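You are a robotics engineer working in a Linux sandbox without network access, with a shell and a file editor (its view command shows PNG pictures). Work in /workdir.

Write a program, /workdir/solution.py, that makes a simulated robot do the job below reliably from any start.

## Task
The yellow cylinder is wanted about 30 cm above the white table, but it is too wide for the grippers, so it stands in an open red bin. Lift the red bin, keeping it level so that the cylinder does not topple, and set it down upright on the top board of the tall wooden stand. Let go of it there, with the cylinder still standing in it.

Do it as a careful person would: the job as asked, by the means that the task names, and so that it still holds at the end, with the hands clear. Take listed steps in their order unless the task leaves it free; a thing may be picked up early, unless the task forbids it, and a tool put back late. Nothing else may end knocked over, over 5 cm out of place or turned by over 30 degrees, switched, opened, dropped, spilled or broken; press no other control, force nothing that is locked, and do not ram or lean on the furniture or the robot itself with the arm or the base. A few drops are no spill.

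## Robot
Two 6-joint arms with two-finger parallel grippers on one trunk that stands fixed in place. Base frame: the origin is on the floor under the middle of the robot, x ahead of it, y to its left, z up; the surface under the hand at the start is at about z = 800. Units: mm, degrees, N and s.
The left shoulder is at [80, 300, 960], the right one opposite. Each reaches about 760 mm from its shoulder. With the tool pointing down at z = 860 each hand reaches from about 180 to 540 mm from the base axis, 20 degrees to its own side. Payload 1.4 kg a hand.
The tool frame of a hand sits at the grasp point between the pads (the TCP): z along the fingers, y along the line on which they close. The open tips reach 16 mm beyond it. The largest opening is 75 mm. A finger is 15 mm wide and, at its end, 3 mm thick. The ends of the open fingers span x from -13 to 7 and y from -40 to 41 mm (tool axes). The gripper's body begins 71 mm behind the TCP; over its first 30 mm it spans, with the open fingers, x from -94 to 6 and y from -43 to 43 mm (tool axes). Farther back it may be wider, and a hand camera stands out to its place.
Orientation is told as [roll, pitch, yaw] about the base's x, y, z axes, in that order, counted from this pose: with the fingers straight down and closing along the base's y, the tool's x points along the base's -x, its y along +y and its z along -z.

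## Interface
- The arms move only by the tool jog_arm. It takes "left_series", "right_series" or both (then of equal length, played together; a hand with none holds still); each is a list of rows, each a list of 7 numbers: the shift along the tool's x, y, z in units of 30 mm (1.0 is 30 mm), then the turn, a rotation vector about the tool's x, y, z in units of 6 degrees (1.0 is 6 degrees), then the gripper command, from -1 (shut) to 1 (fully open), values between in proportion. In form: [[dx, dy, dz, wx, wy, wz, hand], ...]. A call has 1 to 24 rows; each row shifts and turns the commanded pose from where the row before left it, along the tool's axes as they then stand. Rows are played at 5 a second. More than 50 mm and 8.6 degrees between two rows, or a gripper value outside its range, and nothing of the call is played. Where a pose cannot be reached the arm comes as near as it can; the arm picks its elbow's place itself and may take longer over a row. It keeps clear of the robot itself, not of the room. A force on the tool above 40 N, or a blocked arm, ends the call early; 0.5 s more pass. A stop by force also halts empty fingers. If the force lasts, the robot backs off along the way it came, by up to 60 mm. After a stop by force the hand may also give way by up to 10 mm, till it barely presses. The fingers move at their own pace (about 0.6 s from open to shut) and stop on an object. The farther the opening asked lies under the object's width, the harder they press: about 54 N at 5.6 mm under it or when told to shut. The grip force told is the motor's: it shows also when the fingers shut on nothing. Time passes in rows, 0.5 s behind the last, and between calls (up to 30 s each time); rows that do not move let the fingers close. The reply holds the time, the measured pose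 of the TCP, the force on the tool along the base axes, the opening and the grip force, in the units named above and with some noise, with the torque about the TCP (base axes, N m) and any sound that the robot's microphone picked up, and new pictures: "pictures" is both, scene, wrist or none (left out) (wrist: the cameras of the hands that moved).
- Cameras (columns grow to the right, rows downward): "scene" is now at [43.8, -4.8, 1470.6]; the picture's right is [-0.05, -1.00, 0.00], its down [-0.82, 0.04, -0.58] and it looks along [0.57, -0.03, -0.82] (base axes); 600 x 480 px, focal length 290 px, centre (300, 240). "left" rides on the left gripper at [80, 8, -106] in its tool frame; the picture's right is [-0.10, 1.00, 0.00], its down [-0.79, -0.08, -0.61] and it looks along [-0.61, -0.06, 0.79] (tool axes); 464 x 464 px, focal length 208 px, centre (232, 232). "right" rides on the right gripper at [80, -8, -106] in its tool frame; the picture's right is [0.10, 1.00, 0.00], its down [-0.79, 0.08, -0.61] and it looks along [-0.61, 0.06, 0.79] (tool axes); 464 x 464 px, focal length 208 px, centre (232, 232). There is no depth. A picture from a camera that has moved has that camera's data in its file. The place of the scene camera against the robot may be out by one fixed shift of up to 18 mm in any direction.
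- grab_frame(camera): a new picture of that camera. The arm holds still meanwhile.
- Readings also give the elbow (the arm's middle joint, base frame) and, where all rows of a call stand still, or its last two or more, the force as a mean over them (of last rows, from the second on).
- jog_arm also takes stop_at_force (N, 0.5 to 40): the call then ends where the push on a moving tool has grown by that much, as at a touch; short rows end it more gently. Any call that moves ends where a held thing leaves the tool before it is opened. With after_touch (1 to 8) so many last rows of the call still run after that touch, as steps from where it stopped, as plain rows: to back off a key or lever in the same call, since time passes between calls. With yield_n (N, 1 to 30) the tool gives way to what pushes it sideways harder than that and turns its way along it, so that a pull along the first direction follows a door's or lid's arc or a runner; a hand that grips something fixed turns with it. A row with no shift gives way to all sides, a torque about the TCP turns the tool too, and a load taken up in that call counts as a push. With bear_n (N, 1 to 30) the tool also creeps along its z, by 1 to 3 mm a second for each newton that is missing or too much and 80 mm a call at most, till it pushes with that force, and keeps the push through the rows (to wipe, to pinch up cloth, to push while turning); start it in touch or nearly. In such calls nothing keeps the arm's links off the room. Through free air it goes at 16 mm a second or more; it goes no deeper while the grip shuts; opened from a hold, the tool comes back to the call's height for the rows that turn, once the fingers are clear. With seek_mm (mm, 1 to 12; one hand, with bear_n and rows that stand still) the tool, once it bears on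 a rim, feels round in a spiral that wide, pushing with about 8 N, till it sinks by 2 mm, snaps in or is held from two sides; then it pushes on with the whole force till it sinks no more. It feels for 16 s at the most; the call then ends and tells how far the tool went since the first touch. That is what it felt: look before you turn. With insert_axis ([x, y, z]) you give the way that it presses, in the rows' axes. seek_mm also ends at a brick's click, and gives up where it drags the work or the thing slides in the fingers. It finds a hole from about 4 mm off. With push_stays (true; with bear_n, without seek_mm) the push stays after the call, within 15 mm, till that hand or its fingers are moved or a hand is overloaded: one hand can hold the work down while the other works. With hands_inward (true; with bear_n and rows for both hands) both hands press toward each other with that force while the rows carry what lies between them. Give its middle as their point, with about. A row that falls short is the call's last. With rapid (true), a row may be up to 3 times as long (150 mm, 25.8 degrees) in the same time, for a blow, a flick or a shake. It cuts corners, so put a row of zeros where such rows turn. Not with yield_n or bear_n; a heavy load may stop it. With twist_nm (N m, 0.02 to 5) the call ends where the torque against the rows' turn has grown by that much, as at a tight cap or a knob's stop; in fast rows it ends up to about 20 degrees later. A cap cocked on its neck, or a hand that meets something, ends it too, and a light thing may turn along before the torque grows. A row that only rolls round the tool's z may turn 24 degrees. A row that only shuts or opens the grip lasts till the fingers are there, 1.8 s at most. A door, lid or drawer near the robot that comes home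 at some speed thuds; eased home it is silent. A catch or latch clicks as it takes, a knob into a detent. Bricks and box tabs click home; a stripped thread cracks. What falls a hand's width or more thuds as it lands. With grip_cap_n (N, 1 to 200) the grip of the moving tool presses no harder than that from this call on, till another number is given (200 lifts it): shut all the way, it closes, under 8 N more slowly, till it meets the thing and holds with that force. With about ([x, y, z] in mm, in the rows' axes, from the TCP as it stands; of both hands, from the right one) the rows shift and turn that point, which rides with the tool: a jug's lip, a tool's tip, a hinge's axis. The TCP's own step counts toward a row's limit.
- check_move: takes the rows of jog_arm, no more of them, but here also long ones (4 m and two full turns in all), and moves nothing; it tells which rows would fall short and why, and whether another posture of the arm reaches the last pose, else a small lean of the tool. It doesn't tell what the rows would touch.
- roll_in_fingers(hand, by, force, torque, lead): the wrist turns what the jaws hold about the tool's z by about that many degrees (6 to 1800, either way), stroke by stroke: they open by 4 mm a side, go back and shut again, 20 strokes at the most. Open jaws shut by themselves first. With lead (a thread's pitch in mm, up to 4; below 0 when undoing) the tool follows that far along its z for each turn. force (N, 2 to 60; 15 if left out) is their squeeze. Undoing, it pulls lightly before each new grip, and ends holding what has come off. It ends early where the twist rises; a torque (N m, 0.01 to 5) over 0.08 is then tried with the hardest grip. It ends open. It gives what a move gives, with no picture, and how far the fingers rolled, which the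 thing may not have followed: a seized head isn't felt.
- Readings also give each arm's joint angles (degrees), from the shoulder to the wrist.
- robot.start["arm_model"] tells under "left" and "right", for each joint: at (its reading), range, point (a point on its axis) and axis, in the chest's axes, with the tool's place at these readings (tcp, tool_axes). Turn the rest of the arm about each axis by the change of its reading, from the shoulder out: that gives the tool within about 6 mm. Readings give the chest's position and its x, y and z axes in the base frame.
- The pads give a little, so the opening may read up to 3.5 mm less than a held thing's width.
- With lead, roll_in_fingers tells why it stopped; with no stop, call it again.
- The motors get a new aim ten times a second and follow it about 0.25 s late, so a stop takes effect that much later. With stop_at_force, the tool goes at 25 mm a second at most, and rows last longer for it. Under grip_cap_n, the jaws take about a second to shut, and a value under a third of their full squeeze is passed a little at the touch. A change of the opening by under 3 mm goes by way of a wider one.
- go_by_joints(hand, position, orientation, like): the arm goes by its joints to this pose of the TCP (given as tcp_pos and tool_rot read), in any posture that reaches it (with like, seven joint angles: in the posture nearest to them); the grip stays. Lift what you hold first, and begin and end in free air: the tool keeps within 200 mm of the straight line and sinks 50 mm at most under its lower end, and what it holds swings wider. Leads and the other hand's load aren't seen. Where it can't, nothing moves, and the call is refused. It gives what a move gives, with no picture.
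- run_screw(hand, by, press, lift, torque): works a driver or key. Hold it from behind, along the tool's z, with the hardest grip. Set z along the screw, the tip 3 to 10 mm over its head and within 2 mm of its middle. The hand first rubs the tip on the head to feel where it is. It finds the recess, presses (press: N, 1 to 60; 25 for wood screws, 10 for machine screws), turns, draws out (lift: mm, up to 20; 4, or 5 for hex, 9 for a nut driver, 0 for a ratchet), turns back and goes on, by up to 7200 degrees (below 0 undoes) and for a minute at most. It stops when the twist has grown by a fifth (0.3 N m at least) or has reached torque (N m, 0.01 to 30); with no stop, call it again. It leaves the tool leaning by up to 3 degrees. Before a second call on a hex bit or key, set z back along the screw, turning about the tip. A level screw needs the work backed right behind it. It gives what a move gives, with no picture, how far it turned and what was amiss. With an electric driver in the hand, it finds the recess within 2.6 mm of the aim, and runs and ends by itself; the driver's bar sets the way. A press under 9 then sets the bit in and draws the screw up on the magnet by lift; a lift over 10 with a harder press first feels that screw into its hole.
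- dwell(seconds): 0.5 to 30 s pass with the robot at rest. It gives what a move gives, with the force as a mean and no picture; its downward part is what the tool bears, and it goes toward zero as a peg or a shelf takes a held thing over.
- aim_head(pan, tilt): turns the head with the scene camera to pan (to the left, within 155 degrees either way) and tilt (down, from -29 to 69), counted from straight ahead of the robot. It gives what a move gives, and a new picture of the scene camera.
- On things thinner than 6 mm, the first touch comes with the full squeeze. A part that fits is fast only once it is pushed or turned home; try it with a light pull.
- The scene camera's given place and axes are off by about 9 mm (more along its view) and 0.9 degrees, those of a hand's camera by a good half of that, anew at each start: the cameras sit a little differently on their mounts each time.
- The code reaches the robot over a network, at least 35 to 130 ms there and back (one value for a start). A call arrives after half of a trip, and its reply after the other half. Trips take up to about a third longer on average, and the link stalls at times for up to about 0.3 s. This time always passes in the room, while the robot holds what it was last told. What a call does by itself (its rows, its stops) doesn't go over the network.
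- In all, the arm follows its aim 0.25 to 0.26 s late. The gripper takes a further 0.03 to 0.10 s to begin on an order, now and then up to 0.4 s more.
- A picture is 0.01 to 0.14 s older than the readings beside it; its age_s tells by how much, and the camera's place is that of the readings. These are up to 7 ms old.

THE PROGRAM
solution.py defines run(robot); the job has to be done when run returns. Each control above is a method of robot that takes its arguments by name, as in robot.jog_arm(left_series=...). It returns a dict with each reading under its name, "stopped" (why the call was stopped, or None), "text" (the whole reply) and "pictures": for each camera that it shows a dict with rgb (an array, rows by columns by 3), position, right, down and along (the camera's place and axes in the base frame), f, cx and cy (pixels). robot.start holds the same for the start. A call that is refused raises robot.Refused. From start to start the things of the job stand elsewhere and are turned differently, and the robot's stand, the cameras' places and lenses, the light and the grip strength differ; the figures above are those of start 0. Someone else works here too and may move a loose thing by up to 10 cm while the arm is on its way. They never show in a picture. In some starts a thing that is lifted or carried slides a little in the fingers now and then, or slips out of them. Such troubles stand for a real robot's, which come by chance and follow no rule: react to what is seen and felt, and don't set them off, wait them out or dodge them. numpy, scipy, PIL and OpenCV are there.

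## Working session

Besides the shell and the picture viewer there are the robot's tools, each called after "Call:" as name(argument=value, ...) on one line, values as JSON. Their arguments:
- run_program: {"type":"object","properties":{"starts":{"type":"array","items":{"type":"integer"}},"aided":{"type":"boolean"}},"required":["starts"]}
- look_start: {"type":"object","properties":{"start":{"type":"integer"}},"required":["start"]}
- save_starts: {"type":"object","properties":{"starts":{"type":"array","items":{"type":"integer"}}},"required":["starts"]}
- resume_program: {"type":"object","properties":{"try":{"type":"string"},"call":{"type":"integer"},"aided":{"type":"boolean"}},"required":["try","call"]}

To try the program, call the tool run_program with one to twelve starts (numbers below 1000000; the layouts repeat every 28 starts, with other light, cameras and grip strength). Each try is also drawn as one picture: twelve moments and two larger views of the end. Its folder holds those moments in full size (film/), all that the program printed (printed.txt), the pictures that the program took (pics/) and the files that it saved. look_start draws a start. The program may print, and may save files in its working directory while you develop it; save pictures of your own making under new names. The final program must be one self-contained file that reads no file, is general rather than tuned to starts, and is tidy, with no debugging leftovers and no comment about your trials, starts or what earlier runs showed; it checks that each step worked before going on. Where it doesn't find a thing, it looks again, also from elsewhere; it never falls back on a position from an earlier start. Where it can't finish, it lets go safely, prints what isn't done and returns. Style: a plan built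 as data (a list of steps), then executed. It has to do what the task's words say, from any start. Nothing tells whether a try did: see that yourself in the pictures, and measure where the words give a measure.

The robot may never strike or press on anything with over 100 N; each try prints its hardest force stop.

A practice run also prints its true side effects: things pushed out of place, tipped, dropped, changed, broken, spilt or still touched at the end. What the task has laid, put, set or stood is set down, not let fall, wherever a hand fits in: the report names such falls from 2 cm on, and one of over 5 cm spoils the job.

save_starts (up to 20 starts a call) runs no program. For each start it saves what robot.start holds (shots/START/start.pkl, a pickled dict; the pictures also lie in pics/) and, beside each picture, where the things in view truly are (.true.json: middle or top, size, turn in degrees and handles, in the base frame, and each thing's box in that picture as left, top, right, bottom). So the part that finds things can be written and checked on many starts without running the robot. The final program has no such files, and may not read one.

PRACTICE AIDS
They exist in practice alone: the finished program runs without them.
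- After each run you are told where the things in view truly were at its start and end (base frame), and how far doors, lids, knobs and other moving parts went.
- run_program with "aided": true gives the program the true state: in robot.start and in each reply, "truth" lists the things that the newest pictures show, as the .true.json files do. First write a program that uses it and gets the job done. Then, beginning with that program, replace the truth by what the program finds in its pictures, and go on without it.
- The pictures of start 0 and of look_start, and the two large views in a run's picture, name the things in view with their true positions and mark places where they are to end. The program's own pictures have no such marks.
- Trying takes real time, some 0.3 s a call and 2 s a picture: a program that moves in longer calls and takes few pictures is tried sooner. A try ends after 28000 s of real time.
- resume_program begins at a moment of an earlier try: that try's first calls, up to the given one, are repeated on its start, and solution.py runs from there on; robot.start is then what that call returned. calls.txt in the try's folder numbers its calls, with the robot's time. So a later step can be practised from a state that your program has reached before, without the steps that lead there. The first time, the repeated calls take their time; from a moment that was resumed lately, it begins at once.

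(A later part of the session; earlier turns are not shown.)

View /workdir/pics/a.png

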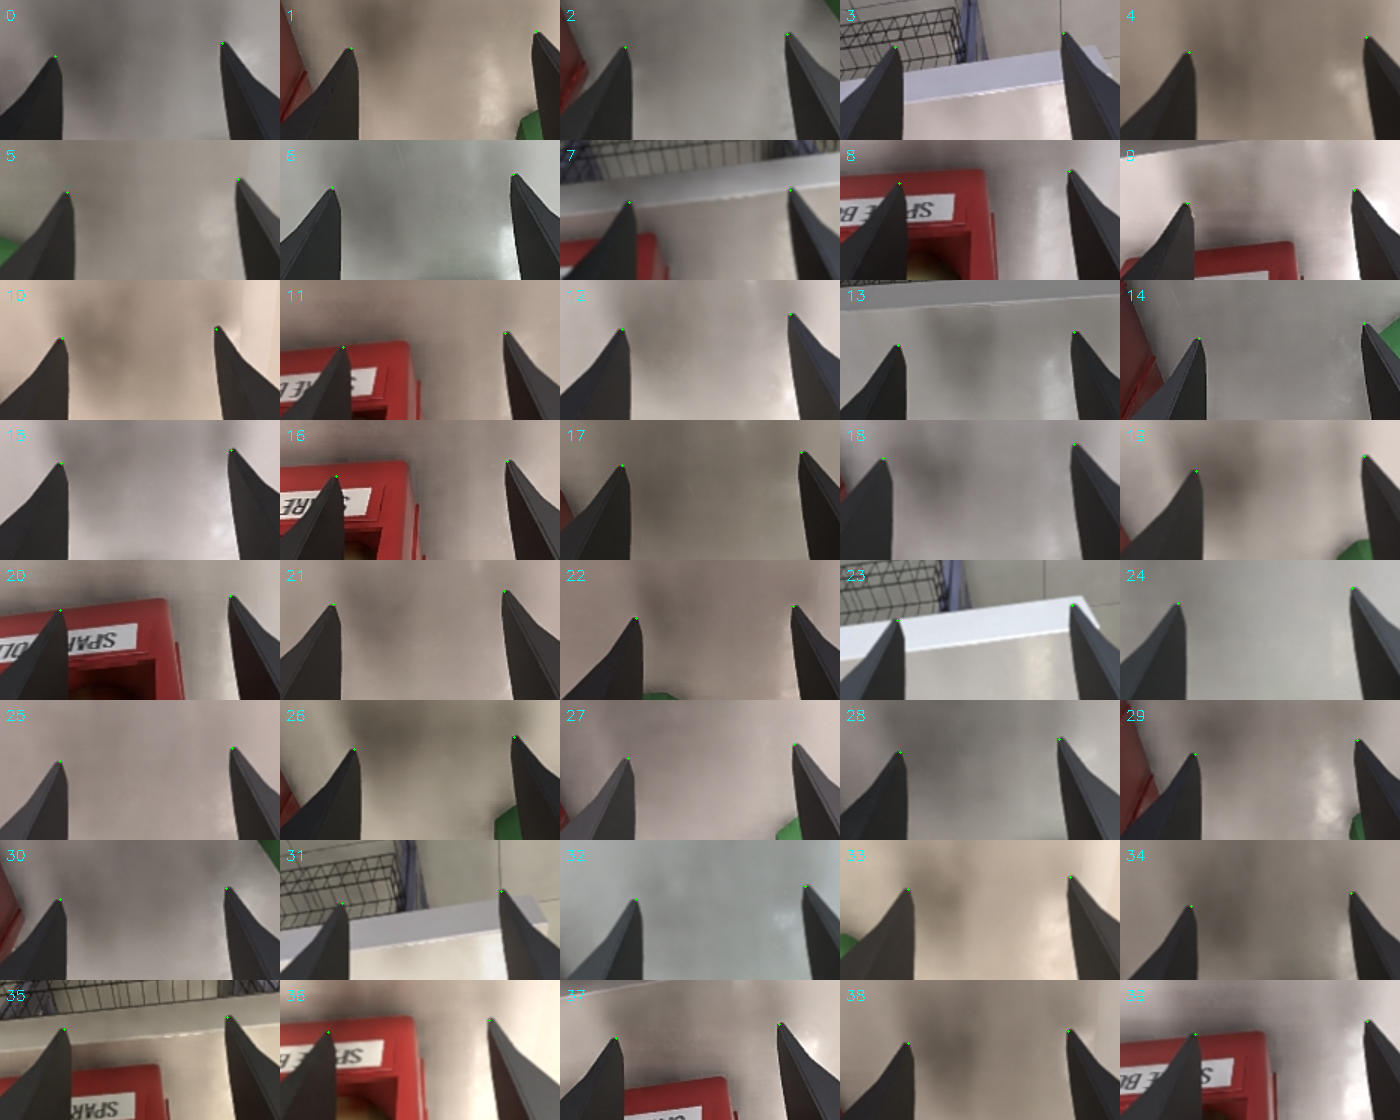

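```bash
cd /workdir; ls; ls dev; wc -l dev/core.py; sed -n 1,420p dev/core.py
```

```text
dev
pics
runs
shots
solution.py
start0
base.py
core.py
ed.py
exp_head.py
feas.py
kin.py
mont.py
t1.pkl
t1.py
t10.py
t11.pkl
t11.py
t2.py
t2b.py
t3.py
t4.py
t5.py
t6.py
t7.py
t8.py
t9.py
util.py
vis.py
wrap.py
857 dev/core.py
"""Lift the red bin by a side wall, keep it level, and set it on the top board of the stand.

Units are mm and degrees. A pose is a 4 x 4 matrix in the base frame. The frames of the bin and
of the stand sit under their middles; the bin's x runs from its low front wall to its back wall.
"""
from collections import namedtuple
from itertools import product

import cv2
import numpy as np
from scipy.spatial.transform import Rotation

TABLE_Z = 800.0
STAND_HEIGHT = 300.0
CLUTTER_Z = TABLE_Z + 145  # hands travel above whatever else stands on the table
UP = np.array([0.0, 0.0, 1.0])
SIDES = ("left", "right")
AJAR, SHUT = 0.15, -1.0
HOVER = 32.0
ATTEMPTS = 6


class StepFailed(Exception):
    """A step's check shows that it did not do its part."""


# ---------------------------------------------------------------- poses

def pose(position=(0, 0, 0), turn=(0, 0, 0)):
    matrix = np.eye(4)
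    matrix[:3, :3] = Rotation.from_rotvec(turn, degrees=True).as_matrix()
    matrix[:3, 3] = position
    return matrix


FINGERS_DOWN = pose(turn=(0, 180, 0))
inverse = np.linalg.inv


def length(vectors):
    return np.linalg.norm(vectors, axis=-1)


def place(frame, points):
    """Points of a frame (or of a stack of frames) in the outer frame."""
    return points @ np.swapaxes(frame[..., :3, :3], -1, -2) + frame[..., None, :3, 3]


def rotvec(matrix):
    return Rotation.from_matrix(matrix[:3, :3]).as_rotvec(degrees=True)


def nudged(frame, change):
    """The frame shifted by change[:3] and turned on the spot by change[3:], in base axes."""
    result = pose(frame[:3, 3] + change[:3], change[3:])
    result[:3, :3] = result[:3, :3] @ frame[:3, :3]
    return result


def change(first, second):
    """The nudge that takes the first frame to the second."""
    return np.r_[second[:3, 3] - first[:3, 3], rotvec(second[:3, :3] @ first[:3, :3].T)]


def raised(frame, height):
    return pose(height * UP) @ frame


def tilt_of(frame):
    return np.degrees(np.arccos(np.clip(frame[2, 2], -1, 1)))


def spot_of(frame):
    """x, y, z and yaw."""
    return np.r_[frame[:3, 3], np.degrees(np.arctan2(frame[1, 0], frame[0, 0]))]


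def level(spots):
    """Level frames at the given x, y, z and yaw."""
    spots = np.asarray(spots, float)
    frames = np.tile(np.eye(4), spots.shape[:-1] + (1, 1))
    yaw = np.radians(spots[..., 3])
    frames[..., 0, 0] = frames[..., 1, 1] = np.cos(yaw)
    frames[..., 1, 0], frames[..., 0, 1] = np.sin(yaw), -np.sin(yaw)
    frames[..., :3, 3] = spots[..., :3]
    return frames


def resting(frame):
    """The frame set level at the height of the table or of the stand's board, whichever is nearer."""
    x, y, z, yaw = spot_of(frame)
    return level([x, y, TABLE_Z + STAND_HEIGHT * (z > TABLE_Z + STAND_HEIGHT / 2), yaw])


# ---------------------------------------------------------------- shapes

class Shape:
    """A thing of one colour, made of boxes (low corner, high corner), with points on its edges.

    contrast mixes a pixel's colour into the values that tell the thing from its surroundings.
    covers are boxes of other colours that go with the thing.
    """

    def __init__(self, colour, contrast, boxes, loops, covers):
        self.colour = colour
        self.contrast = np.array(contrast, float)
        self.boxes, self.covers = np.array(boxes, float), np.array(covers, float)
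        points, directions = [], []
        for loop in loops:
            corners = np.array(loop, float)
            ends = np.roll(corners, -1, axis=0) if len(corners) > 2 else corners[1:]
            for start, end in zip(corners, ends):
                span = length(end - start)
                rounding = np.clip(0.06 * span, 2.5, 9)
                for distance in np.arange(rounding, span - rounding, 1.0):
                    points.append(start + (end - start) * distance / span)
                    directions.append((end - start) / span)
        self.points, self.directions = np.array(points), np.array(directions)


def rectangle(x, y, z):
    return [(-x, y, z), (x, y, z), (x, -y, z), (-x, -y, z)]


def bin_shape():
    x, y, rim, wall, sill, post = 117.3, 75.0, 125.0, 3.0, 68.7, 62.7
    boxes = [[(-x, y - wall, 0), (x, y, rim)], [(-x, -y, 0), (x, wall - y, rim)],
             [(x - wall, -y, 0), (x, y, rim)], [(-x, -y, 0), (wall - x, y, sill)],
             [(-x, post, 0), (wall - x, y, rim)], [(-x, -y, 0), (wall - x, -post, rim)],
             [(-x, -y, 0), (x, y, wall)]]
    notch = [(-x, -post, rim), (-x, -post, sill), (-x, post, sill), (-x, post, rim)]
    label = [(-122.4, -53.1, 36.2), (-122.4, 53.1, 36.2), (-122.4, 53.1, 60.6), (-122.4, -53.1, 60.6)]
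    uprights = list(zip(rectangle(x, y, 0), rectangle(x, y, rim)))
    inner_rims = [[(-x, side, rim), (x, side, rim)] for side in (y - wall, wall - y)]
    loops = [rectangle(x, y, 0), rectangle(x, y, rim) + notch, label] + uprights + inner_rims
    cylinder = [[(-a, -b, wall), (a, b, 196)] for a, b in ((40, 16), (30, 30), (16, 40))]
    return Shape("red", np.eye(3), boxes, loops, [(label[0], label[2])] + cylinder)


def stand_shape():
    boards = [(75, STAND_HEIGHT - 11, STAND_HEIGHT), (100, 0, 14)]
    boxes = [[(-half, -half, low), (half, half, high)] for half, low, high in boards]
    loops = [rectangle(half, half, z) for half, *heights in boards for z in heights]
    return Shape("wood", [[1], [0], [-1]], boxes, loops, [[(-18, -18, 14), (18, 18, 285)]])


BIN, STAND = bin_shape(), stand_shape()
BIN_BULK = [[(-120, -77, 0), (118, 77, 125)], [(-50, -50, 0), (50, 50, 196)]]
STAND_BULK = [[(-85, -85, 283), (85, 85, 300)], [(-22, -22, 0), (22, 22, 290)],
              [(-100, -100, 0), (100, 100, 16)]]
BIN_SPHERES = np.array([(x, y, 60, 72) for x, y in product((-75, 0, 75), (-35, 35))] + [(0, 0, 165, 55)], float)
BIN_HULL = np.array([(x, y, z) for x, y, z in product((-117, -58, 0, 58, 117), (-75, 0, 75), (0, 62, 125))
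                     if abs(x) == 117 or y], float)


# ---------------------------------------------------------------- seeing

def sample(image, pixels, mode=cv2.INTER_NEAREST):
    pixels = np.clip(pixels, -1e4, 1e4).astype(np.float32)
    return cv2.remap(image, pixels[..., 0], pixels[..., 1], mode, borderMode=cv2.BORDER_REPLICATE)


class View:
    """One picture with its camera."""

    def __init__(self, picture):
        self.eye = np.array(picture["position"], float)
        self.axes = np.array([picture["right"], picture["down"], picture["along"]], float)
        self.focal = picture["f"]
        self.centre = np.array([picture["cx"], picture["cy"]]) - 0.5
        self.screens = []
        rgb = np.asarray(picture["rgb"], np.float32)
        self.size = np.array(rgb.shape[1::-1])
        high, low = rgb.max(2), rgb.min(2)
        greys = rgb[(high > 70) & (high < 245) & (low > 0.72 * high)]
        if len(greys) > 500:
            rgb = rgb / np.median(greys / greys.mean(1, keepdims=True), axis=0)
        self.rgb = rgb
        hue, sat, val = cv2.split(cv2.cvtColor(cv2.GaussianBlur(rgb, (0, 0), 0.7), cv2.COLOR_RGB2HSV))
        masks = {"red": ((hue < 19) | (hue > 335)) & (sat > 0.32) & (sat * val > 14),
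                 "wood": (hue > 22) & (hue < 47) & (sat > 0.22) & (val > 35),
                 "yellow": (hue > 49) & (hue < 85) & (sat > 0.2) & (val > 55),
                 "other": (hue > 90) & (hue < 320) & (sat > 0.45) & (val > 45),
                 "dark": (val < 75) & (sat * val < 14)}
        self.masks = {name: mask.astype(np.uint8) for name, mask in masks.items()}

    def screen(self, centres, radii):
        """Expect nothing to show behind these spheres."""
        self.screens.append((centres, radii))

    def project(self, points):
        local = (points - self.eye) @ self.axes.T
        return self.centre + self.focal * local[..., :2] / np.maximum(local[..., 2:], 1.0)

    def rays(self, pixels):
        flat = (pixels - self.centre) / self.focal
        return flat @ self.axes[:2] + self.axes[2]

    def at_height(self, pixel, z):
        ray = self.rays(pixel)
        return self.eye + ray * (z - self.eye[2]) / min(ray[2], -1e-3)

    def shows(self, points):
        """Which points lie in the picture and behind no screen."""
        pixels, sight = self.project(points), points - self.eye
        shown = (sight @ self.axes[2] > 10) & ((pixels > 3) & (pixels < self.size - 4)).all(1)
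        for centres, radii in self.screens:
            share = np.clip(sight @ (centres - self.eye).T / length(sight)[:, None] ** 2, 0, 1)
            shown &= (length(self.eye + share[..., None] * sight[:, None] - centres) > radii).all(1)
        return shown

    def covered(self, shape, frame, pixels):
        """Which pixels would have the shape's colour if it stood at this pose."""
        eye = (self.eye - frame[:3, 3]) @ frame[:3, :3]
        slowness = 1 / ((self.rays(pixels.reshape(-1, 2)) @ frame[:3, :3]).T + 1e-12)

        def depth(boxes):
            a, b = ((boxes[:, end] - eye)[..., None] * slowness for end in (0, 1))
            enter, leave = np.minimum(a, b).max(1), np.maximum(a, b).min(1)
            return np.where((enter <= leave) & (leave > 0), enter, np.inf).min(0)

        return (depth(shape.boxes) < depth(shape.covers)).reshape(pixels.shape[:-1])

    def outline(self, shape, frame):
        """Evenly spaced points of the shape's outline, with their pixels and outward normals."""
        pixels = self.project(place(frame, shape.points))
        along = self.project(place(frame, shape.points + shape.directions)) - pixels
        keep = np.flatnonzero(np.diff(np.cumsum(length(along)) // 2.5, prepend=0))
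        keep = keep[self.shows(place(frame, shape.points[keep]))]
        points, pixels = shape.points[keep], pixels[keep]
        normals = along[keep, ::-1] * [1, -1] / length(along[keep])[:, None]
        sides = self.covered(shape, frame, pixels[:, None] + normals[:, None] * [[-0.2], [0.2]])
        outward = sides[:, 0].astype(int) - sides[:, 1]
        keep = outward != 0
        return points[keep], pixels[keep], (normals * outward[:, None])[keep]

    def edges(self, shape, pixels, normals, reach):
        """The nearest ends of the shape's colour along the normals, and which were found."""
        def across(offsets):
            return pixels[:, None] + normals[:, None] * offsets[..., None]

        steps = np.arange(-reach, reach + 1.0)
        inside = sample(self.masks[shape.colour], across(steps[None])) > 0
        distance = np.where(inside[:, :-1] & ~inside[:, 1:], np.abs(steps[:-1] + 0.5), np.inf)
        offset = steps[distance.argmin(1), None] + 0.5
        profile = sample(self.rgb, across(offset + np.arange(-2.5, 2.6, 0.5)), cv2.INTER_LINEAR)
        profile = (profile - profile[:, -1:]) @ shape.contrast
        share = (profile * profile[:, :1]).sum(2) / (length(profile[:, :1]) ** 2 + 1e-6)
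        offset = offset - 2.75 + 0.5 * np.clip(share, 0, 1).sum(1, keepdims=True)
        return pixels + normals * offset, np.isfinite(distance.min(1))

    def fit(self, shape, guess, spread, reach):
        """Pull the shape's outline onto the picture's edges; spread is the guess's uncertainty.

        Returns the pose and the share of the outline that lies on an edge there.
        """
        frame, stiffness = guess, np.array(spread, float) ** -2
        for window in np.round(np.geomspace(reach, 2.6, 10)):
            points, pixels, normals = self.outline(shape, frame)
            if len(points) < 20:
                return guess, 0.0
            edges, found = self.edges(shape, pixels, normals, window)

            def misses(trial):
                return ((self.project(place(trial, points)) - edges) * normals).sum(1)

            for _ in range(3):
                miss = misses(frame)
                slopes = np.array([misses(nudged(frame, 0.01 * axis)) - miss for axis in np.eye(6)]) / 0.01
                trust = found / (window / 1.5 * (1 + (3 * miss / window) ** 2)) ** 2
                pull = stiffness * change(frame, guess) - slopes @ (trust * miss)
                frame = nudged(frame, np.linalg.solve((slopes * trust) @ slopes.T + np.diag(stiffness), pull))
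        return frame, np.mean(found & (np.abs(misses(frame)) < 1.8))

    def overlap(self, shape, frame):
        """How well the shape's area agrees with its colour in the picture, from 0 to 1."""
        pixels = np.dstack(np.meshgrid(*(np.arange(1.0, n, 4) for n in self.size)))
        drawn = self.covered(shape, frame, pixels)
        seen = (self.masks[shape.colour][1::4, 1::4] & cv2.dilate(drawn.astype(np.uint8), np.ones((7, 7)))) > 0
        excused = drawn & ~seen & (sum(self.masks.values())[1::4, 1::4] > 0)
        return (drawn & seen).sum() / max(1, (drawn | seen).sum() - 0.8 * excused.sum())

    def best_fit(self, shape, guesses, spread, reach):
        """The best pose from several guesses and its score from 0 to 1."""
        fits = sorted((self.fit(shape, guess, spread, reach) for guess in guesses), key=lambda fit: -fit[1])
        scored = [(frame, share * self.overlap(shape, frame)) for frame, share in fits[:5]]
        return max(scored, key=lambda fit: fit[1], default=(None, 0.0))

    def blobs(self, colour, height, area):
        """Where patches of this colour lie within reach, taken to be at this height over the table."""
        mask = cv2.morphologyEx(self.masks[colour], cv2.MORPH_CLOSE, np.ones((5, 5)))
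        stats = cv2.connectedComponentsWithStats(mask)[2][1:]
        points = [self.at_height(row[:2] + row[2:4] / 2, TABLE_Z + height) for row in stats if row[4] > area]
        return [point[:2] for point in points if 180 < point[0] < 900 and abs(point[1]) < 800]

    def search(self, shape, spots):
        """The shape's pose from guesses of x, y, z and yaw; None if it isn't seen."""
        frame, score = self.best_fit(shape, [level(spot) for spot in spots], (100, 100, 8, 0.7, 0.7, 40), 22)
        return frame if score > 0.3 else None

    def find_bin(self, heights=(0,)):
        """The bin, standing at one of these heights over the table."""
        return self.search(BIN, [(x, y, TABLE_Z + height, yaw) for height in heights
                                 for x, y in self.blobs("red", height + 65, 200) for yaw in range(0, 360, 30)])

    def find_stand(self, last=None):
        """The stand, from its board, its foot or its last pose."""
        spots = [(x, y, TABLE_Z, yaw) for height in (STAND_HEIGHT, 10)
                 for x, y in self.blobs("wood", height, 200) for yaw in (-30, 0, 30)]
        return self.search(STAND, spots if last is None else spots + [spot_of(resting(last))])

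    def cylinder_stands(self, bin_pose):
        """Whether yellow is seen from the bin's rim up to near the height of the upright cylinder."""
        feet = np.array(list(product(range(-70, 71, 10), range(-30, 31, 10), [0])), float)
        towards = (self.eye - bin_pose[:3, 3]) @ bin_pose[:3, :3] * [1, 1, 0]
        towards /= length(towards)
        flank = np.array([40 * (np.cos(a) * towards + np.sin(a) * np.cross(UP, towards)) + z * UP
                          for a in np.linspace(-1, 1, 5) for z in np.linspace(100, 168, 8)])
        yellow = sample(self.masks["yellow"], self.project(place(bin_pose, feet[:, None] + flank)))
        return yellow.mean(1).max() > 0.85


# ---------------------------------------------------------------- arm model

SHOULDER_OFFSET, UPPER_ARM, FOREARM, WRIST_LINK, ELBOW_CRANK = 20.0, 264.0, 252.2, 74.0, 13.76
WRIST_IN_TOOL = np.array([-44.3, 0.0, -166.0])
JOINT_LOW = np.array([-145, -88, ELBOW_CRANK, -88, -88, -118])
JOINT_HIGH = np.array([145, 118, 175, 88, 88, 118])
JOINT_SAG = np.array([0, 4.4, 3.5, 26.0, 26.0, 23.0]) / 1000  # degrees per mm of the bin's lever
HAND_SPHERES = np.array([(-44, 0, -122, 38), (80, 0, -112, 22), (40, 0, -108, 14)]
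                        + [(x, sign * y, z, radius) for sign in (1, -1) for x, y, z, radius in
                           ((-72, 28, -82, 28), (-18, 28, -82, 28), (-25, 34, -38, 24), (-3, 30, 2, 14))], float)
ARM_RADII = np.r_[[48.0] * 8, 36.0, HAND_SPHERES[:, 3]]


class Chain:
    """Kinematics of one arm. Joints: swivel, shoulder, elbow, wrist pitch, wrist yaw, roll."""

    def __init__(self, base):
        self.base = base

    def forward(self, joints):
        """The tool's pose, and a point and the axis of each joint."""
        swivel, shoulder, elbow, pitch, yaw, roll = np.moveaxis(np.radians(joints)[..., None], -2, 0)
        out = np.cos(swivel) * [1, 0, 0] + np.sin(swivel) * [0, 1, 0]
        across = np.cross(UP, out)

        def leaning(angle):
            return out * np.sin(angle) + UP * np.cos(angle)

        link = leaning(shoulder + elbow + pitch)
        at_shoulder = self.base + SHOULDER_OFFSET * out
        at_elbow = at_shoulder + UPPER_ARM * leaning(shoulder)
        at_pitch = at_elbow + FOREARM * leaning(shoulder + elbow - np.radians(ELBOW_CRANK))
        at_wrist = at_pitch + WRIST_LINK * link
        hinge = np.cross(link, across)
        z = link * np.cos(yaw) + across * np.sin(yaw)
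        x = -hinge * np.cos(roll) + np.cross(hinge, z) * np.sin(roll)
        tool = np.tile(np.eye(4), z.shape[:-1] + (1, 1))
        tool[..., :3, :3] = np.stack([x, np.cross(z, x), z], -1)
        tool[..., :3, 3] = at_wrist - tool[..., :3, :3] @ WRIST_IN_TOOL
        points = np.stack(np.broadcast_arrays(self.base, at_shoulder, at_elbow, at_pitch, at_wrist, at_wrist), -2)
        axes = np.stack(np.broadcast_arrays(UP, across, across, across, hinge, z), -2)
        return tool, points, axes

    def solve(self, tool):
        """The joints for a pose of the tool. Out of reach, the elbow comes out past its range."""
        wrist = tool[..., :3, 3] + tool[..., :3, :3] @ WRIST_IN_TOOL - self.base
        x, z = tool[..., :3, 0], tool[..., :3, 2]
        swivel = np.arctan2(wrist[..., 1], wrist[..., 0])
        out = np.stack([np.cos(swivel), np.sin(swivel), 0 * swivel], -1)
        across = np.cross(UP, out)
        lean = np.arctan2((z * out).sum(-1), z[..., 2]) % (2 * np.pi)
        radius = length(wrist[..., :2]) - SHOULDER_OFFSET - WRIST_LINK * np.sin(lean)
        height = wrist[..., 2] - WRIST_LINK * np.cos(lean)
        cosine = (radius ** 2 + height ** 2 - UPPER_ARM ** 2 - FOREARM ** 2) / (2 * UPPER_ARM * FOREARM)
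        bend = np.arccos(np.clip(cosine, -1, 1)) - np.maximum(cosine - 1, 0)
        shoulder = np.arctan2(radius, height) - np.arctan2(FOREARM * np.sin(bend), UPPER_ARM + FOREARM * np.cos(bend))
        elbow = bend + np.radians(ELBOW_CRANK)
        unrolled = out * np.cos(lean)[..., None] - UP * np.sin(lean)[..., None]
        roll = np.arctan2((np.cross(unrolled, x) * z).sum(-1), (unrolled * x).sum(-1))
        yaw = np.arcsin(np.clip((z * across).sum(-1), -1, 1))
        return np.degrees(np.stack([swivel, shoulder, elbow, lean - shoulder - elbow, yaw, roll], -1))

    def spheres(self, joints):
        """Centres of the spheres of ARM_RADII that enclose the arm."""
        tool, points, axes = self.forward(joints)
        shoulder, elbow, pitch, wrist = (points[..., i, :] for i in (1, 2, 3, 4))
        links = [(shoulder + elbow) / 2] + [elbow + (pitch - elbow) * t for t in np.linspace(0, 1, 6)]
        links += [wrist, wrist + 40 * axes[..., 4, :]]
        return np.concatenate([np.stack(links, -2), place(tool, HAND_SPHERES[:, :3])], -2)

    def lift_for(self, tool, weight_at):
        """The nudge of the command that makes up for the joints' give under the bin's weight."""
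        _, points, axes = self.forward(self.solve(tool))
        turns = axes * (JOINT_SAG * np.cross(axes, weight_at - points)[:, 2])[:, None]
        return np.r_[np.cross(np.radians(turns), tool[:3, 3] - points).sum(0), turns.sum(0)]


def joint_room(joints):
    """Degrees from the nearest end of any joint's range."""
    return np.minimum(joints - JOINT_LOW, JOINT_HIGH - joints).min(-1)


# ---------------------------------------------------------------- path planning

TRUNK = [(np.eye(4), [[(-120, -400, 850), (168, 400, 884)], [(-30, -30, 850), (30, 30, 1550)]])]
ROOM = [(np.eye(4), [[(190, -1500, 0), (1500, 1500, TABLE_Z)], [(-900, -1500, 0), (1500, -590, 2000)]])]


def clearance(centres, radii, obstacles):
    """Each sphere's distance from the nearest of the obstacles (pose, boxes)."""
    nearest = np.inf
    for frame, boxes in obstacles:
        local = (centres - frame[:3, 3]) @ frame[:3, :3]
        for low, high in np.array(boxes, float):
            outside = np.abs(local - (low + high) / 2) - (high - low) / 2
            nearest = np.minimum(nearest, length(np.maximum(outside, 0)) + np.minimum(outside.max(-1), 0))
    return nearest - radii
```

```bash
cd /workdir; sed -n 420,860p dev/core.py
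```

```text
def shortfall(value, wanted):
    return (np.maximum(wanted - value, 0) / wanted) ** 2


def best_path(start, goal, spread, cost):
    """The cheapest chain of straight legs over three free waypoints, as closely spaced points."""
    blend = np.array([np.interp(np.linspace(0, 4, 33), range(5), row) for row in np.eye(5)]).T
    random = np.random.default_rng(0)
    best = mean = np.linspace(start, goal, 5)
    scatter = np.outer([0, 1, 1, 1, 0], spread)
    for _ in range(24):
        trials = np.concatenate([[best], mean + scatter * random.standard_normal((99, 5, len(start)))])
        elite = trials[np.argsort(cost(blend @ trials))[:12]]
        scatter = 0.5 * scatter + 0.5 * np.sqrt(((elite - mean) ** 2).mean(0))
        best, mean = elite[0], elite.mean(0)
    return blend @ best


def travel_cost(centres, penalty):
    """The way that the spheres go along each path, counted dearer where they have a penalty."""
    steps = length(np.diff(centres, axis=-3))
    return (steps * (1 + penalty[..., 1:, :] + penalty[..., :-1, :])).sum(-2).mean(-1)


def require_clear(room):
    """A path may be tight only where its ends are."""
    if room.min() < min(room[0].min(), room[-1].min(), 10) - 8:
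        raise StepFailed("there is no clear way")


# ---------------------------------------------------------------- the robot

class Arm:
    """One arm with its commanded pose. rig.reading is always the robot's latest reply."""

    def __init__(self, rig, side):
        self.rig, self.side = rig, side
        swivel, shoulder = rig.reading["arm_model"][side]["point"][:2]
        self.chain = Chain(np.r_[swivel[:2], shoulder[2]] + rig.reading["chest position"])
        self.aim = self.tool
        self.fingers = 1.0

    @property
    def tool(self):
        turn = Rotation.from_euler("xyz", self.rig.reading[self.side + "_tool_rot"], degrees=True)
        return pose(self.rig.reading[self.side + "_tcp_pos"], turn.as_rotvec(degrees=True)) @ FINGERS_DOWN

    @property
    def opening(self):
        return self.rig.reading[self.side + "_finger_gap"]

    def spheres(self):
        return self.chain.spheres(self.chain.solve(self.tool))

    def rows(self, poses, pace):
        """Rows that lead the command through the poses at pace mm a row, easing in and out."""
        poses = [self.aim] + list(poses)
        legs = [change(a, b) for a, b in zip(poses, poses[1:])]
        marks = np.cumsum([0] + [max(length(leg[:3]), 5 * length(leg[3:]), 1e-6) for leg in legs])
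        count = int(np.ceil(marks[-1] / pace)) + 2
        speeds = np.minimum(np.minimum(np.arange(count), np.arange(count)[::-1]) + 1, 3)
        rows, last = [], self.aim
        for at in np.interp(np.cumsum(speeds) / speeds.sum() * marks[-1], marks, range(len(marks))):
            index = min(int(at), len(legs) - 1)
            now = nudged(poses[index], (at - index) * legs[index])
            step = inverse(last) @ now
            rows.append(np.r_[step[:3, 3] / 30, rotvec(step) / 6, self.fingers].tolist())
            last = now
        return rows

    def play(self, rows):
        for first in range(0, len(rows), 24):
            self.rig.reading = self.rig.robot.jog_arm(**{self.side + "_series": rows[first:first + 24]})
            if self.rig.reading["stopped"]:
                self.aim = self.tool
                raise StepFailed(f"the {self.side} arm stopped: {self.rig.reading['stopped']}")

    def move(self, poses, pace):
        self.play(self.rows(poses, pace))
        self.aim = poses[-1]

    def set_fingers(self, command):
        ramp = np.r_[np.linspace(self.fingers, command, 7)[1:], [command] * 3]
        self.fingers = command
        self.play([[0.0] * 6 + [float(value)] for value in ramp])

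    def travel(self, goal, obstacles):
        """Take the empty hand to a pose, round the obstacles and over the things on the table."""
        def cost(joints):
            centres = self.chain.spheres(joints)
            low = shortfall(centres[..., 2] - ARM_RADII - CLUTTER_Z, 20) * (centres[..., 0] > 230)
            return travel_cost(centres, 300 * shortfall(clearance(centres, ARM_RADII, obstacles), 45) + 2 * low)

        path = best_path(self.chain.solve(self.tool), self.chain.solve(goal), [14] * 6,
                         lambda joints: cost(joints) + 100 * shortfall(joint_room(joints), 6).sum(-1))
        require_clear(clearance(self.chain.spheres(path), ARM_RADII, obstacles))
        self.move(self.chain.forward(path[1:])[0], 30)


class Rig:
    """The robot's arms and cameras."""

    def __init__(self, robot):
        self.robot, self.reading = robot, robot.start
        self.arms = {side: Arm(self, side) for side in SIDES}

    def scene(self, reply=None):
        view = View((reply or self.robot.grab_frame(camera="scene"))["pictures"]["scene"])
        for arm in self.arms.values():
            view.screen(arm.spheres(), ARM_RADII)
        return view

    def turn_head(self, pan, tilt):
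        self.reading = self.robot.aim_head(pan=float(pan), tilt=float(min(tilt, 65)))
        return self.scene(self.reading)

    def face(self, points):
        """Turn the head to the middle of the points."""
        sights = np.array(points) - self.robot.start["pictures"]["scene"]["position"]
        x, y, z = (sights / length(sights)[:, None]).mean(0)
        return self.turn_head(np.degrees(np.arctan2(y, x)), np.degrees(np.arctan2(-z, np.hypot(x, y))))

    def wrist(self, arm):
        return View(self.robot.grab_frame(camera=arm.side)["pictures"][arm.side])


# ---------------------------------------------------------------- grips

Grip = namedtuple("Grip", "cost side before hold after turn")


def by_wall(wall, x, z, pitch):
    """The tool in the bin's frame: in line with a side wall, leaning from upright towards the bin's back."""
    return pose((x, 73 * wall, z), (0, -pitch, 0)) @ FINGERS_DOWN


def drooped(hold, angle):
    """The hold after the bin's back has sunk by this angle, its front bearing against the hand."""
    pivot = pose((-112, 0, 105))
    return pivot @ pose(turn=(0, -angle, 0)) @ inverse(pivot) @ hold


def best_grip(arms, source, target, obstacles):
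    """The hand, hold and turn of the bin that leave most room on the way from source to target."""
    turns = np.arange(-45, 46, 5.0)
    ends = level([np.r_[target, spot_of(source)[3] + turn] for turn in turns])
    grips = []
    for side, wall, pitch in product(SIDES, (1, -1), range(47, 84, 3)):
        hold, chain = by_wall(wall, -64, 100, pitch), arms[side].chain
        before, after = by_wall(wall, -160, 165, pitch), by_wall(wall, -165, 140, max(pitch, 72))
        joints = chain.solve(np.stack(np.broadcast_arrays(
            source @ before, source @ hold, ends @ hold, raised(ends @ hold, HOVER), ends @ after)))
        room = joint_room(joints).min(0)
        bend = joints[..., 2].min(0) - ELBOW_CRANK
        space = clearance(chain.spheres(joints), ARM_RADII, obstacles).min((0, 2))
        cost = (12 * shortfall(room, 20) + 20 * shortfall(bend, 50) + 12 * shortfall(space + 15, 45)
                + ((pitch - 56) / 14) ** 2 + (turns / 22) ** 2)
        grips += [Grip(cost[i], side, before, hold, after, turns[i])
                  for i in np.flatnonzero((room > 4) & (bend > 20) & (space > -15))]
    return min(grips, key=lambda grip: grip.cost, default=None)


# ---------------------------------------------------------------- the job

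HEAD_SWEEP = [(0, 50), (30, 48), (-30, 48), (0, 30)]
PARK_JOINTS = {"left": (60, -25, 115, 75, 0, 0), "right": (-25, -25, 115, 75, 0, 0)}


class Job:
    """What is known about the things, and the steps that the plans are made of."""

    def __init__(self, robot):
        self.rig = Rig(robot)
        self.bin = self.stand = None  # poses as the scene camera sees them
        self.others = []  # other things on the table, as obstacles
        self.arm = self.grip = None
        self.origin = None  # where the bin stood when the grip was chosen
        self.hold = None  # the tool in the bin's frame, while the hand is at the bin
        self.load = 0.0  # the share of the bin's weight that the arm bears
        self.misreading = np.zeros(6)  # from where the readings put the held bin to where it is seen

    def obstacles(self, with_bin=True):
        things = [(resting(self.stand), STAND_BULK)] + self.others
        return TRUNK + ROOM + things + [(self.bin, BIN_BULK)] * with_bin

    def board(self):
        return place(self.stand, STAND_HEIGHT * UP[None])[0]

    def on_board(self):
        return level(np.r_[self.board(), spot_of(self.origin)[3] + self.grip.turn])

    def at_origin(self):
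        return self.origin

    def holding(self):
        return self.arm is not None and self.arm.fingers == SHUT and 1 < self.arm.opening < 16

    def bin_is_placed(self):
        return length(self.bin[:3, 3] - self.board()) < 40 and tilt_of(self.bin) < 6

    # -- looking

    def note(self, view, heights=(0, STAND_HEIGHT)):
        """Take the places of the things from a view of the table; False if it lacks one."""
        bin_pose, stand = view.find_bin(heights), view.find_stand(self.stand)
        self.bin = self.bin if bin_pose is None else bin_pose
        self.stand = self.stand if stand is None else stand
        self.others = [(level([x, y, TABLE_Z, 0]), [[(-35, -35, 0), (35, 35, CLUTTER_Z - TABLE_Z)]])
                       for x, y in view.blobs("other", 60, 40)] or self.others
        return bin_pose is not None and stand is not None

    def see_hold(self, guesses, spread):
        """Measure the hold with the hand's camera, from guesses of it; False if the bin isn't seen."""
        tool = self.arm.tool
        frame, score = self.rig.wrist(self.arm).best_fit(BIN, [tool @ inverse(hold) for hold in guesses], spread, 40)
        self.hold = inverse(frame) @ tool if score > 0.4 else guesses[0]
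        return score > 0.4

    def watch_load(self):
        """Check that the bin is still held, and measure how it hangs and where the stand is."""
        if not self.holding():
            raise StepFailed("the bin is not in the fingers")
        self.see_hold([drooped(self.hold, angle) for angle in (0, 7, 15)], (8, 8, 8, 4, 4, 4))
        view = self.rig.scene()
        read = self.arm.tool @ inverse(self.hold)
        self.bin = nudged(read, self.misreading)
        seen, score = view.best_fit(BIN, [self.bin, read, raised(read, -20)], (15, 15, 15, 3, 3, 3), 16)
        if score > 0.3:
            self.bin, self.misreading = seen, change(read, seen)
        view.screen(place(self.bin, BIN_SPHERES[:, :3]), BIN_SPHERES[:, 3])
        stand = view.find_stand(self.stand)
        if stand is not None and length(change(self.stand, stand)[:2]) > 18:
            self.stand = stand

    # -- moving the hand at the bin

    def shift_hold(self, wanted, pace):
        self.arm.move([self.arm.aim @ inverse(self.hold) @ wanted], pace)

    def align(self, wanted, within):
        """Bring the open hand to a pose in the bin's frame, guided by its camera."""
        for _ in range(4):
            error = change(self.hold, wanted)
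            if length(error[:3]) < within and length(error[3:]) < within / 2:
                return
            self.shift_hold(wanted, 12)
            if not self.see_hold([wanted], (10, 10, 10, 3, 3, 3)) or length(change(self.hold, wanted)[:3]) > 30:
                raise StepFailed("the hand's camera does not show the bin where it was")
        if length(change(self.hold, wanted)[:3]) > 2.5 * within:
            raise StepFailed("the hand does not come into line with the bin's wall")

    def send(self, bin_poses, loads, pace):
        """Lead the held bin through the poses; loads are the shares of its weight that the arm bears."""
        def command(bin_pose, load):
            tool = bin_pose @ self.hold
            return nudged(tool, load * self.arm.chain.lift_for(tool, bin_pose[:3, 3]))

        offset = change(command(self.bin, self.load), self.arm.aim)
        self.load = max(loads)
        self.arm.move([nudged(command(*pair), offset) for pair in zip(bin_poses, loads)], pace)
        self.load = loads[-1]
        self.watch_load()

    def hover(self, destination, within):
        """Correct the held bin until it is seen level and a little above its destination."""
        def miss():
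            return length(change(self.bin, raised(destination(self), HOVER))[:3])

        for _ in range(4):
            if (miss() < within and tilt_of(self.bin) < 2) or miss() > 60:
                break
            self.send([raised(destination(self), HOVER)], [1], 8)
        return miss() < 2.5 * within and tilt_of(self.bin) < 6

    def carry_stages(self, goal):
        """Level poses of the bin that lead round the obstacles to the goal, in short stretches."""
        obstacles, chain = self.obstacles(with_bin=False), self.arm.chain
        radii = np.r_[ARM_RADII, np.zeros(len(BIN_HULL))]

        def bodies(spots):
            joints = chain.solve(level(spots) @ self.hold)
            return joints, np.concatenate([chain.spheres(joints), place(level(spots), BIN_HULL)], -2)

        def cost(spots):
            joints, centres = bodies(spots)
            strain = shortfall(joint_room(joints), 15) + shortfall(joints[..., 2] - ELBOW_CRANK, 40)
            tightness = shortfall(clearance(centres, radii, obstacles), 45)
            return travel_cost(centres, 300 * tightness) + 300 * strain.sum(-1)

        path = best_path(spot_of(self.bin), spot_of(goal), (50, 50, 70, 6), cost)
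        require_clear(clearance(bodies(path)[1], radii, obstacles))
        way = np.cumsum(length(np.diff(path[:, :3], axis=0)))
        stages = np.ceil(way / way[-1] * np.ceil(way[-1] / 130) - 1e-9)
        return [level(path[1:][stages == stage]) for stage in np.unique(stages)]

    # -- steps

    def survey(self):
        found = self.note(self.rig.scene(self.rig.robot.start if self.bin is None else None))
        if not found and not any(self.note(self.rig.turn_head(*angles)) for angles in HEAD_SWEEP):
            raise StepFailed("the bin and the stand are not both seen")
        self.note(self.rig.face([self.bin[:3, 3], self.board() + 100 * UP]))

    def choose_grip(self):
        grip = best_grip(self.rig.arms, resting(self.bin), self.board(), self.obstacles(with_bin=False))
        if grip is None:
            raise StepFailed("no hand reaches both the bin and the stand")
        self.grip, self.arm, self.origin = grip, self.rig.arms[grip.side], level(spot_of(self.bin))

    def park(self, arm):
        goal = arm.chain.forward(np.array(PARK_JOINTS[arm.side], float))[0]
        if length(change(arm.tool, goal)[:3]) > 25:
            arm.travel(goal, self.obstacles())

    def park_free_hand(self):
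        self.park(next(arm for arm in self.rig.arms.values() if arm is not self.arm))

    def approach(self):
        self.arm.fingers = AJAR
        self.arm.travel(resting(self.bin) @ self.grip.before, self.obstacles())
        self.note(self.rig.scene())
        moved = change(self.origin, self.bin)
        if length(moved[:2]) > 20 or abs(moved[5]) > 8:
            raise StepFailed("the bin has been moved")

    def straddle_wall(self):
        guess = inverse(resting(self.bin)) @ self.arm.tool
        shifts = [(0, 0, 0), (0, 25, 0), (0, -25, 0), (0, 0, 20), (0, 0, -20)]
        if not self.see_hold([pose(shift) @ guess for shift in shifts], (25, 25, 25, 5, 5, 5)):
            raise StepFailed("the hand's camera does not show the bin")
        before, hold = self.grip.before, self.grip.hold
        self.align(before, 12)
        self.align(nudged(before, 0.35 * change(before, hold)), 6)
        self.align(hold, 3.5)

    def close_fingers(self):
        self.arm.set_fingers(SHUT)
        self.load, self.misreading = 0.0, change(self.arm.tool @ inverse(self.hold), self.bin)
        self.watch_load()

    def lift_off(self):
        start = level(spot_of(self.bin))
        self.send([start, raised(start, HOVER)], [1, 1], 8)
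        if not self.hover(Job.at_origin, 16):
            raise StepFailed("the bin does not come up level")

    def carry(self, destination):
        for _ in range(3):
            stand = self.stand
            for poses in self.carry_stages(raised(destination(self), HOVER)):
                if self.stand is stand:
                    self.send(poses, [1] * len(poses), 16)
            if self.stand is stand and self.hover(destination, 9):
                return
        raise StepFailed("the bin does not come level over its place")

    def set_down(self, destination):
        self.send([destination(self)] * 2, [1, 0], 5)
        before = self.arm.tool
        self.arm.move([raised(before, -3)], 5)
        if before[2, 3] - self.arm.tool[2, 3] > 12:
            self.load = 1.0
            raise StepFailed("nothing takes the bin's weight")

    def let_go(self):
        self.arm.set_fingers(AJAR)
        if self.arm.opening < 25:
            raise StepFailed("the fingers do not open")
        self.shift_hold(self.grip.after if resting(self.bin)[2, 3] > TABLE_Z else self.grip.before, 10)
        self.hold = None

    def clear_away(self):
        self.note(self.rig.scene())
        self.park(self.arm)

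    def check_result(self):
        self.survey()
        if not self.bin_is_placed():
            raise StepFailed("the bin is not seen upright on the board")
        if not self.rig.scene().cylinder_stands(self.bin):
            raise StepFailed("the cylinder is not seen standing in the bin")


# ---------------------------------------------------------------- plans

Step = namedtuple("Step", "name action arguments", defaults=[()])
SURVEY = [Step("find the bin and the stand", Job.survey)]
PICK_UP = [Step("choose a hand and a grip", Job.choose_grip),
           Step("park the free hand", Job.park_free_hand),
           Step("bring the hand before the bin", Job.approach),
           Step("put the fingers astride the wall", Job.straddle_wall),
           Step("grip the wall", Job.close_fingers),
           Step("lift the bin and level it", Job.lift_off)]
DELIVER = [Step("carry the bin over the board", Job.carry, (Job.on_board,)),
           Step("set the bin on the board", Job.set_down, (Job.on_board,))]
PUT_BACK = [Step("see how the bin hangs", Job.watch_load),
            Step("carry the bin back", Job.carry, (Job.at_origin,)),
            Step("set the bin where it stood", Job.set_down, (Job.at_origin,))]
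LET_GO = [Step("let go and draw back", Job.let_go)]
CLEAR_AWAY = [Step("take the hand away", Job.clear_away)]
CHECK = [Step("check the result", Job.check_result)]


def work_plan(job):
    """The steps from what the survey has shown to the finished job."""
    return CHECK if job.bin_is_placed() else PICK_UP + DELIVER + LET_GO + CLEAR_AWAY + CHECK


def retreat_plan(job):
    """The steps that leave the bin standing and the hand clear of it, from wherever a plan broke off."""
    parts = [(PUT_BACK, job.holding() and job.load > 0), (LET_GO, job.hold is not None),
             (CLEAR_AWAY, job.arm is not None)]
    return [step for steps, needed in parts if needed for step in steps]


def execute(job, plan):
    """Take the steps in turn; False as soon as one fails."""
    for step in plan:
        try:
            step.action(job, *step.arguments)
        except (StepFailed, job.rig.robot.Refused) as trouble:
            print(f"Could not {step.name}: {trouble}.")
            return False
    return True


def run(robot):
    job = Job(robot)
    for _ in range(ATTEMPTS):
        if execute(job, retreat_plan(job) + SURVEY) and execute(job, work_plan(job)):
            print("Done: the bin stands on the top board with the cylinder upright in it.")
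            return
    for _ in range(ATTEMPTS):
        if execute(job, retreat_plan(job)):
            break
    print("Not done: the bin is not known to stand on the top board with the cylinder upright in it.")
```

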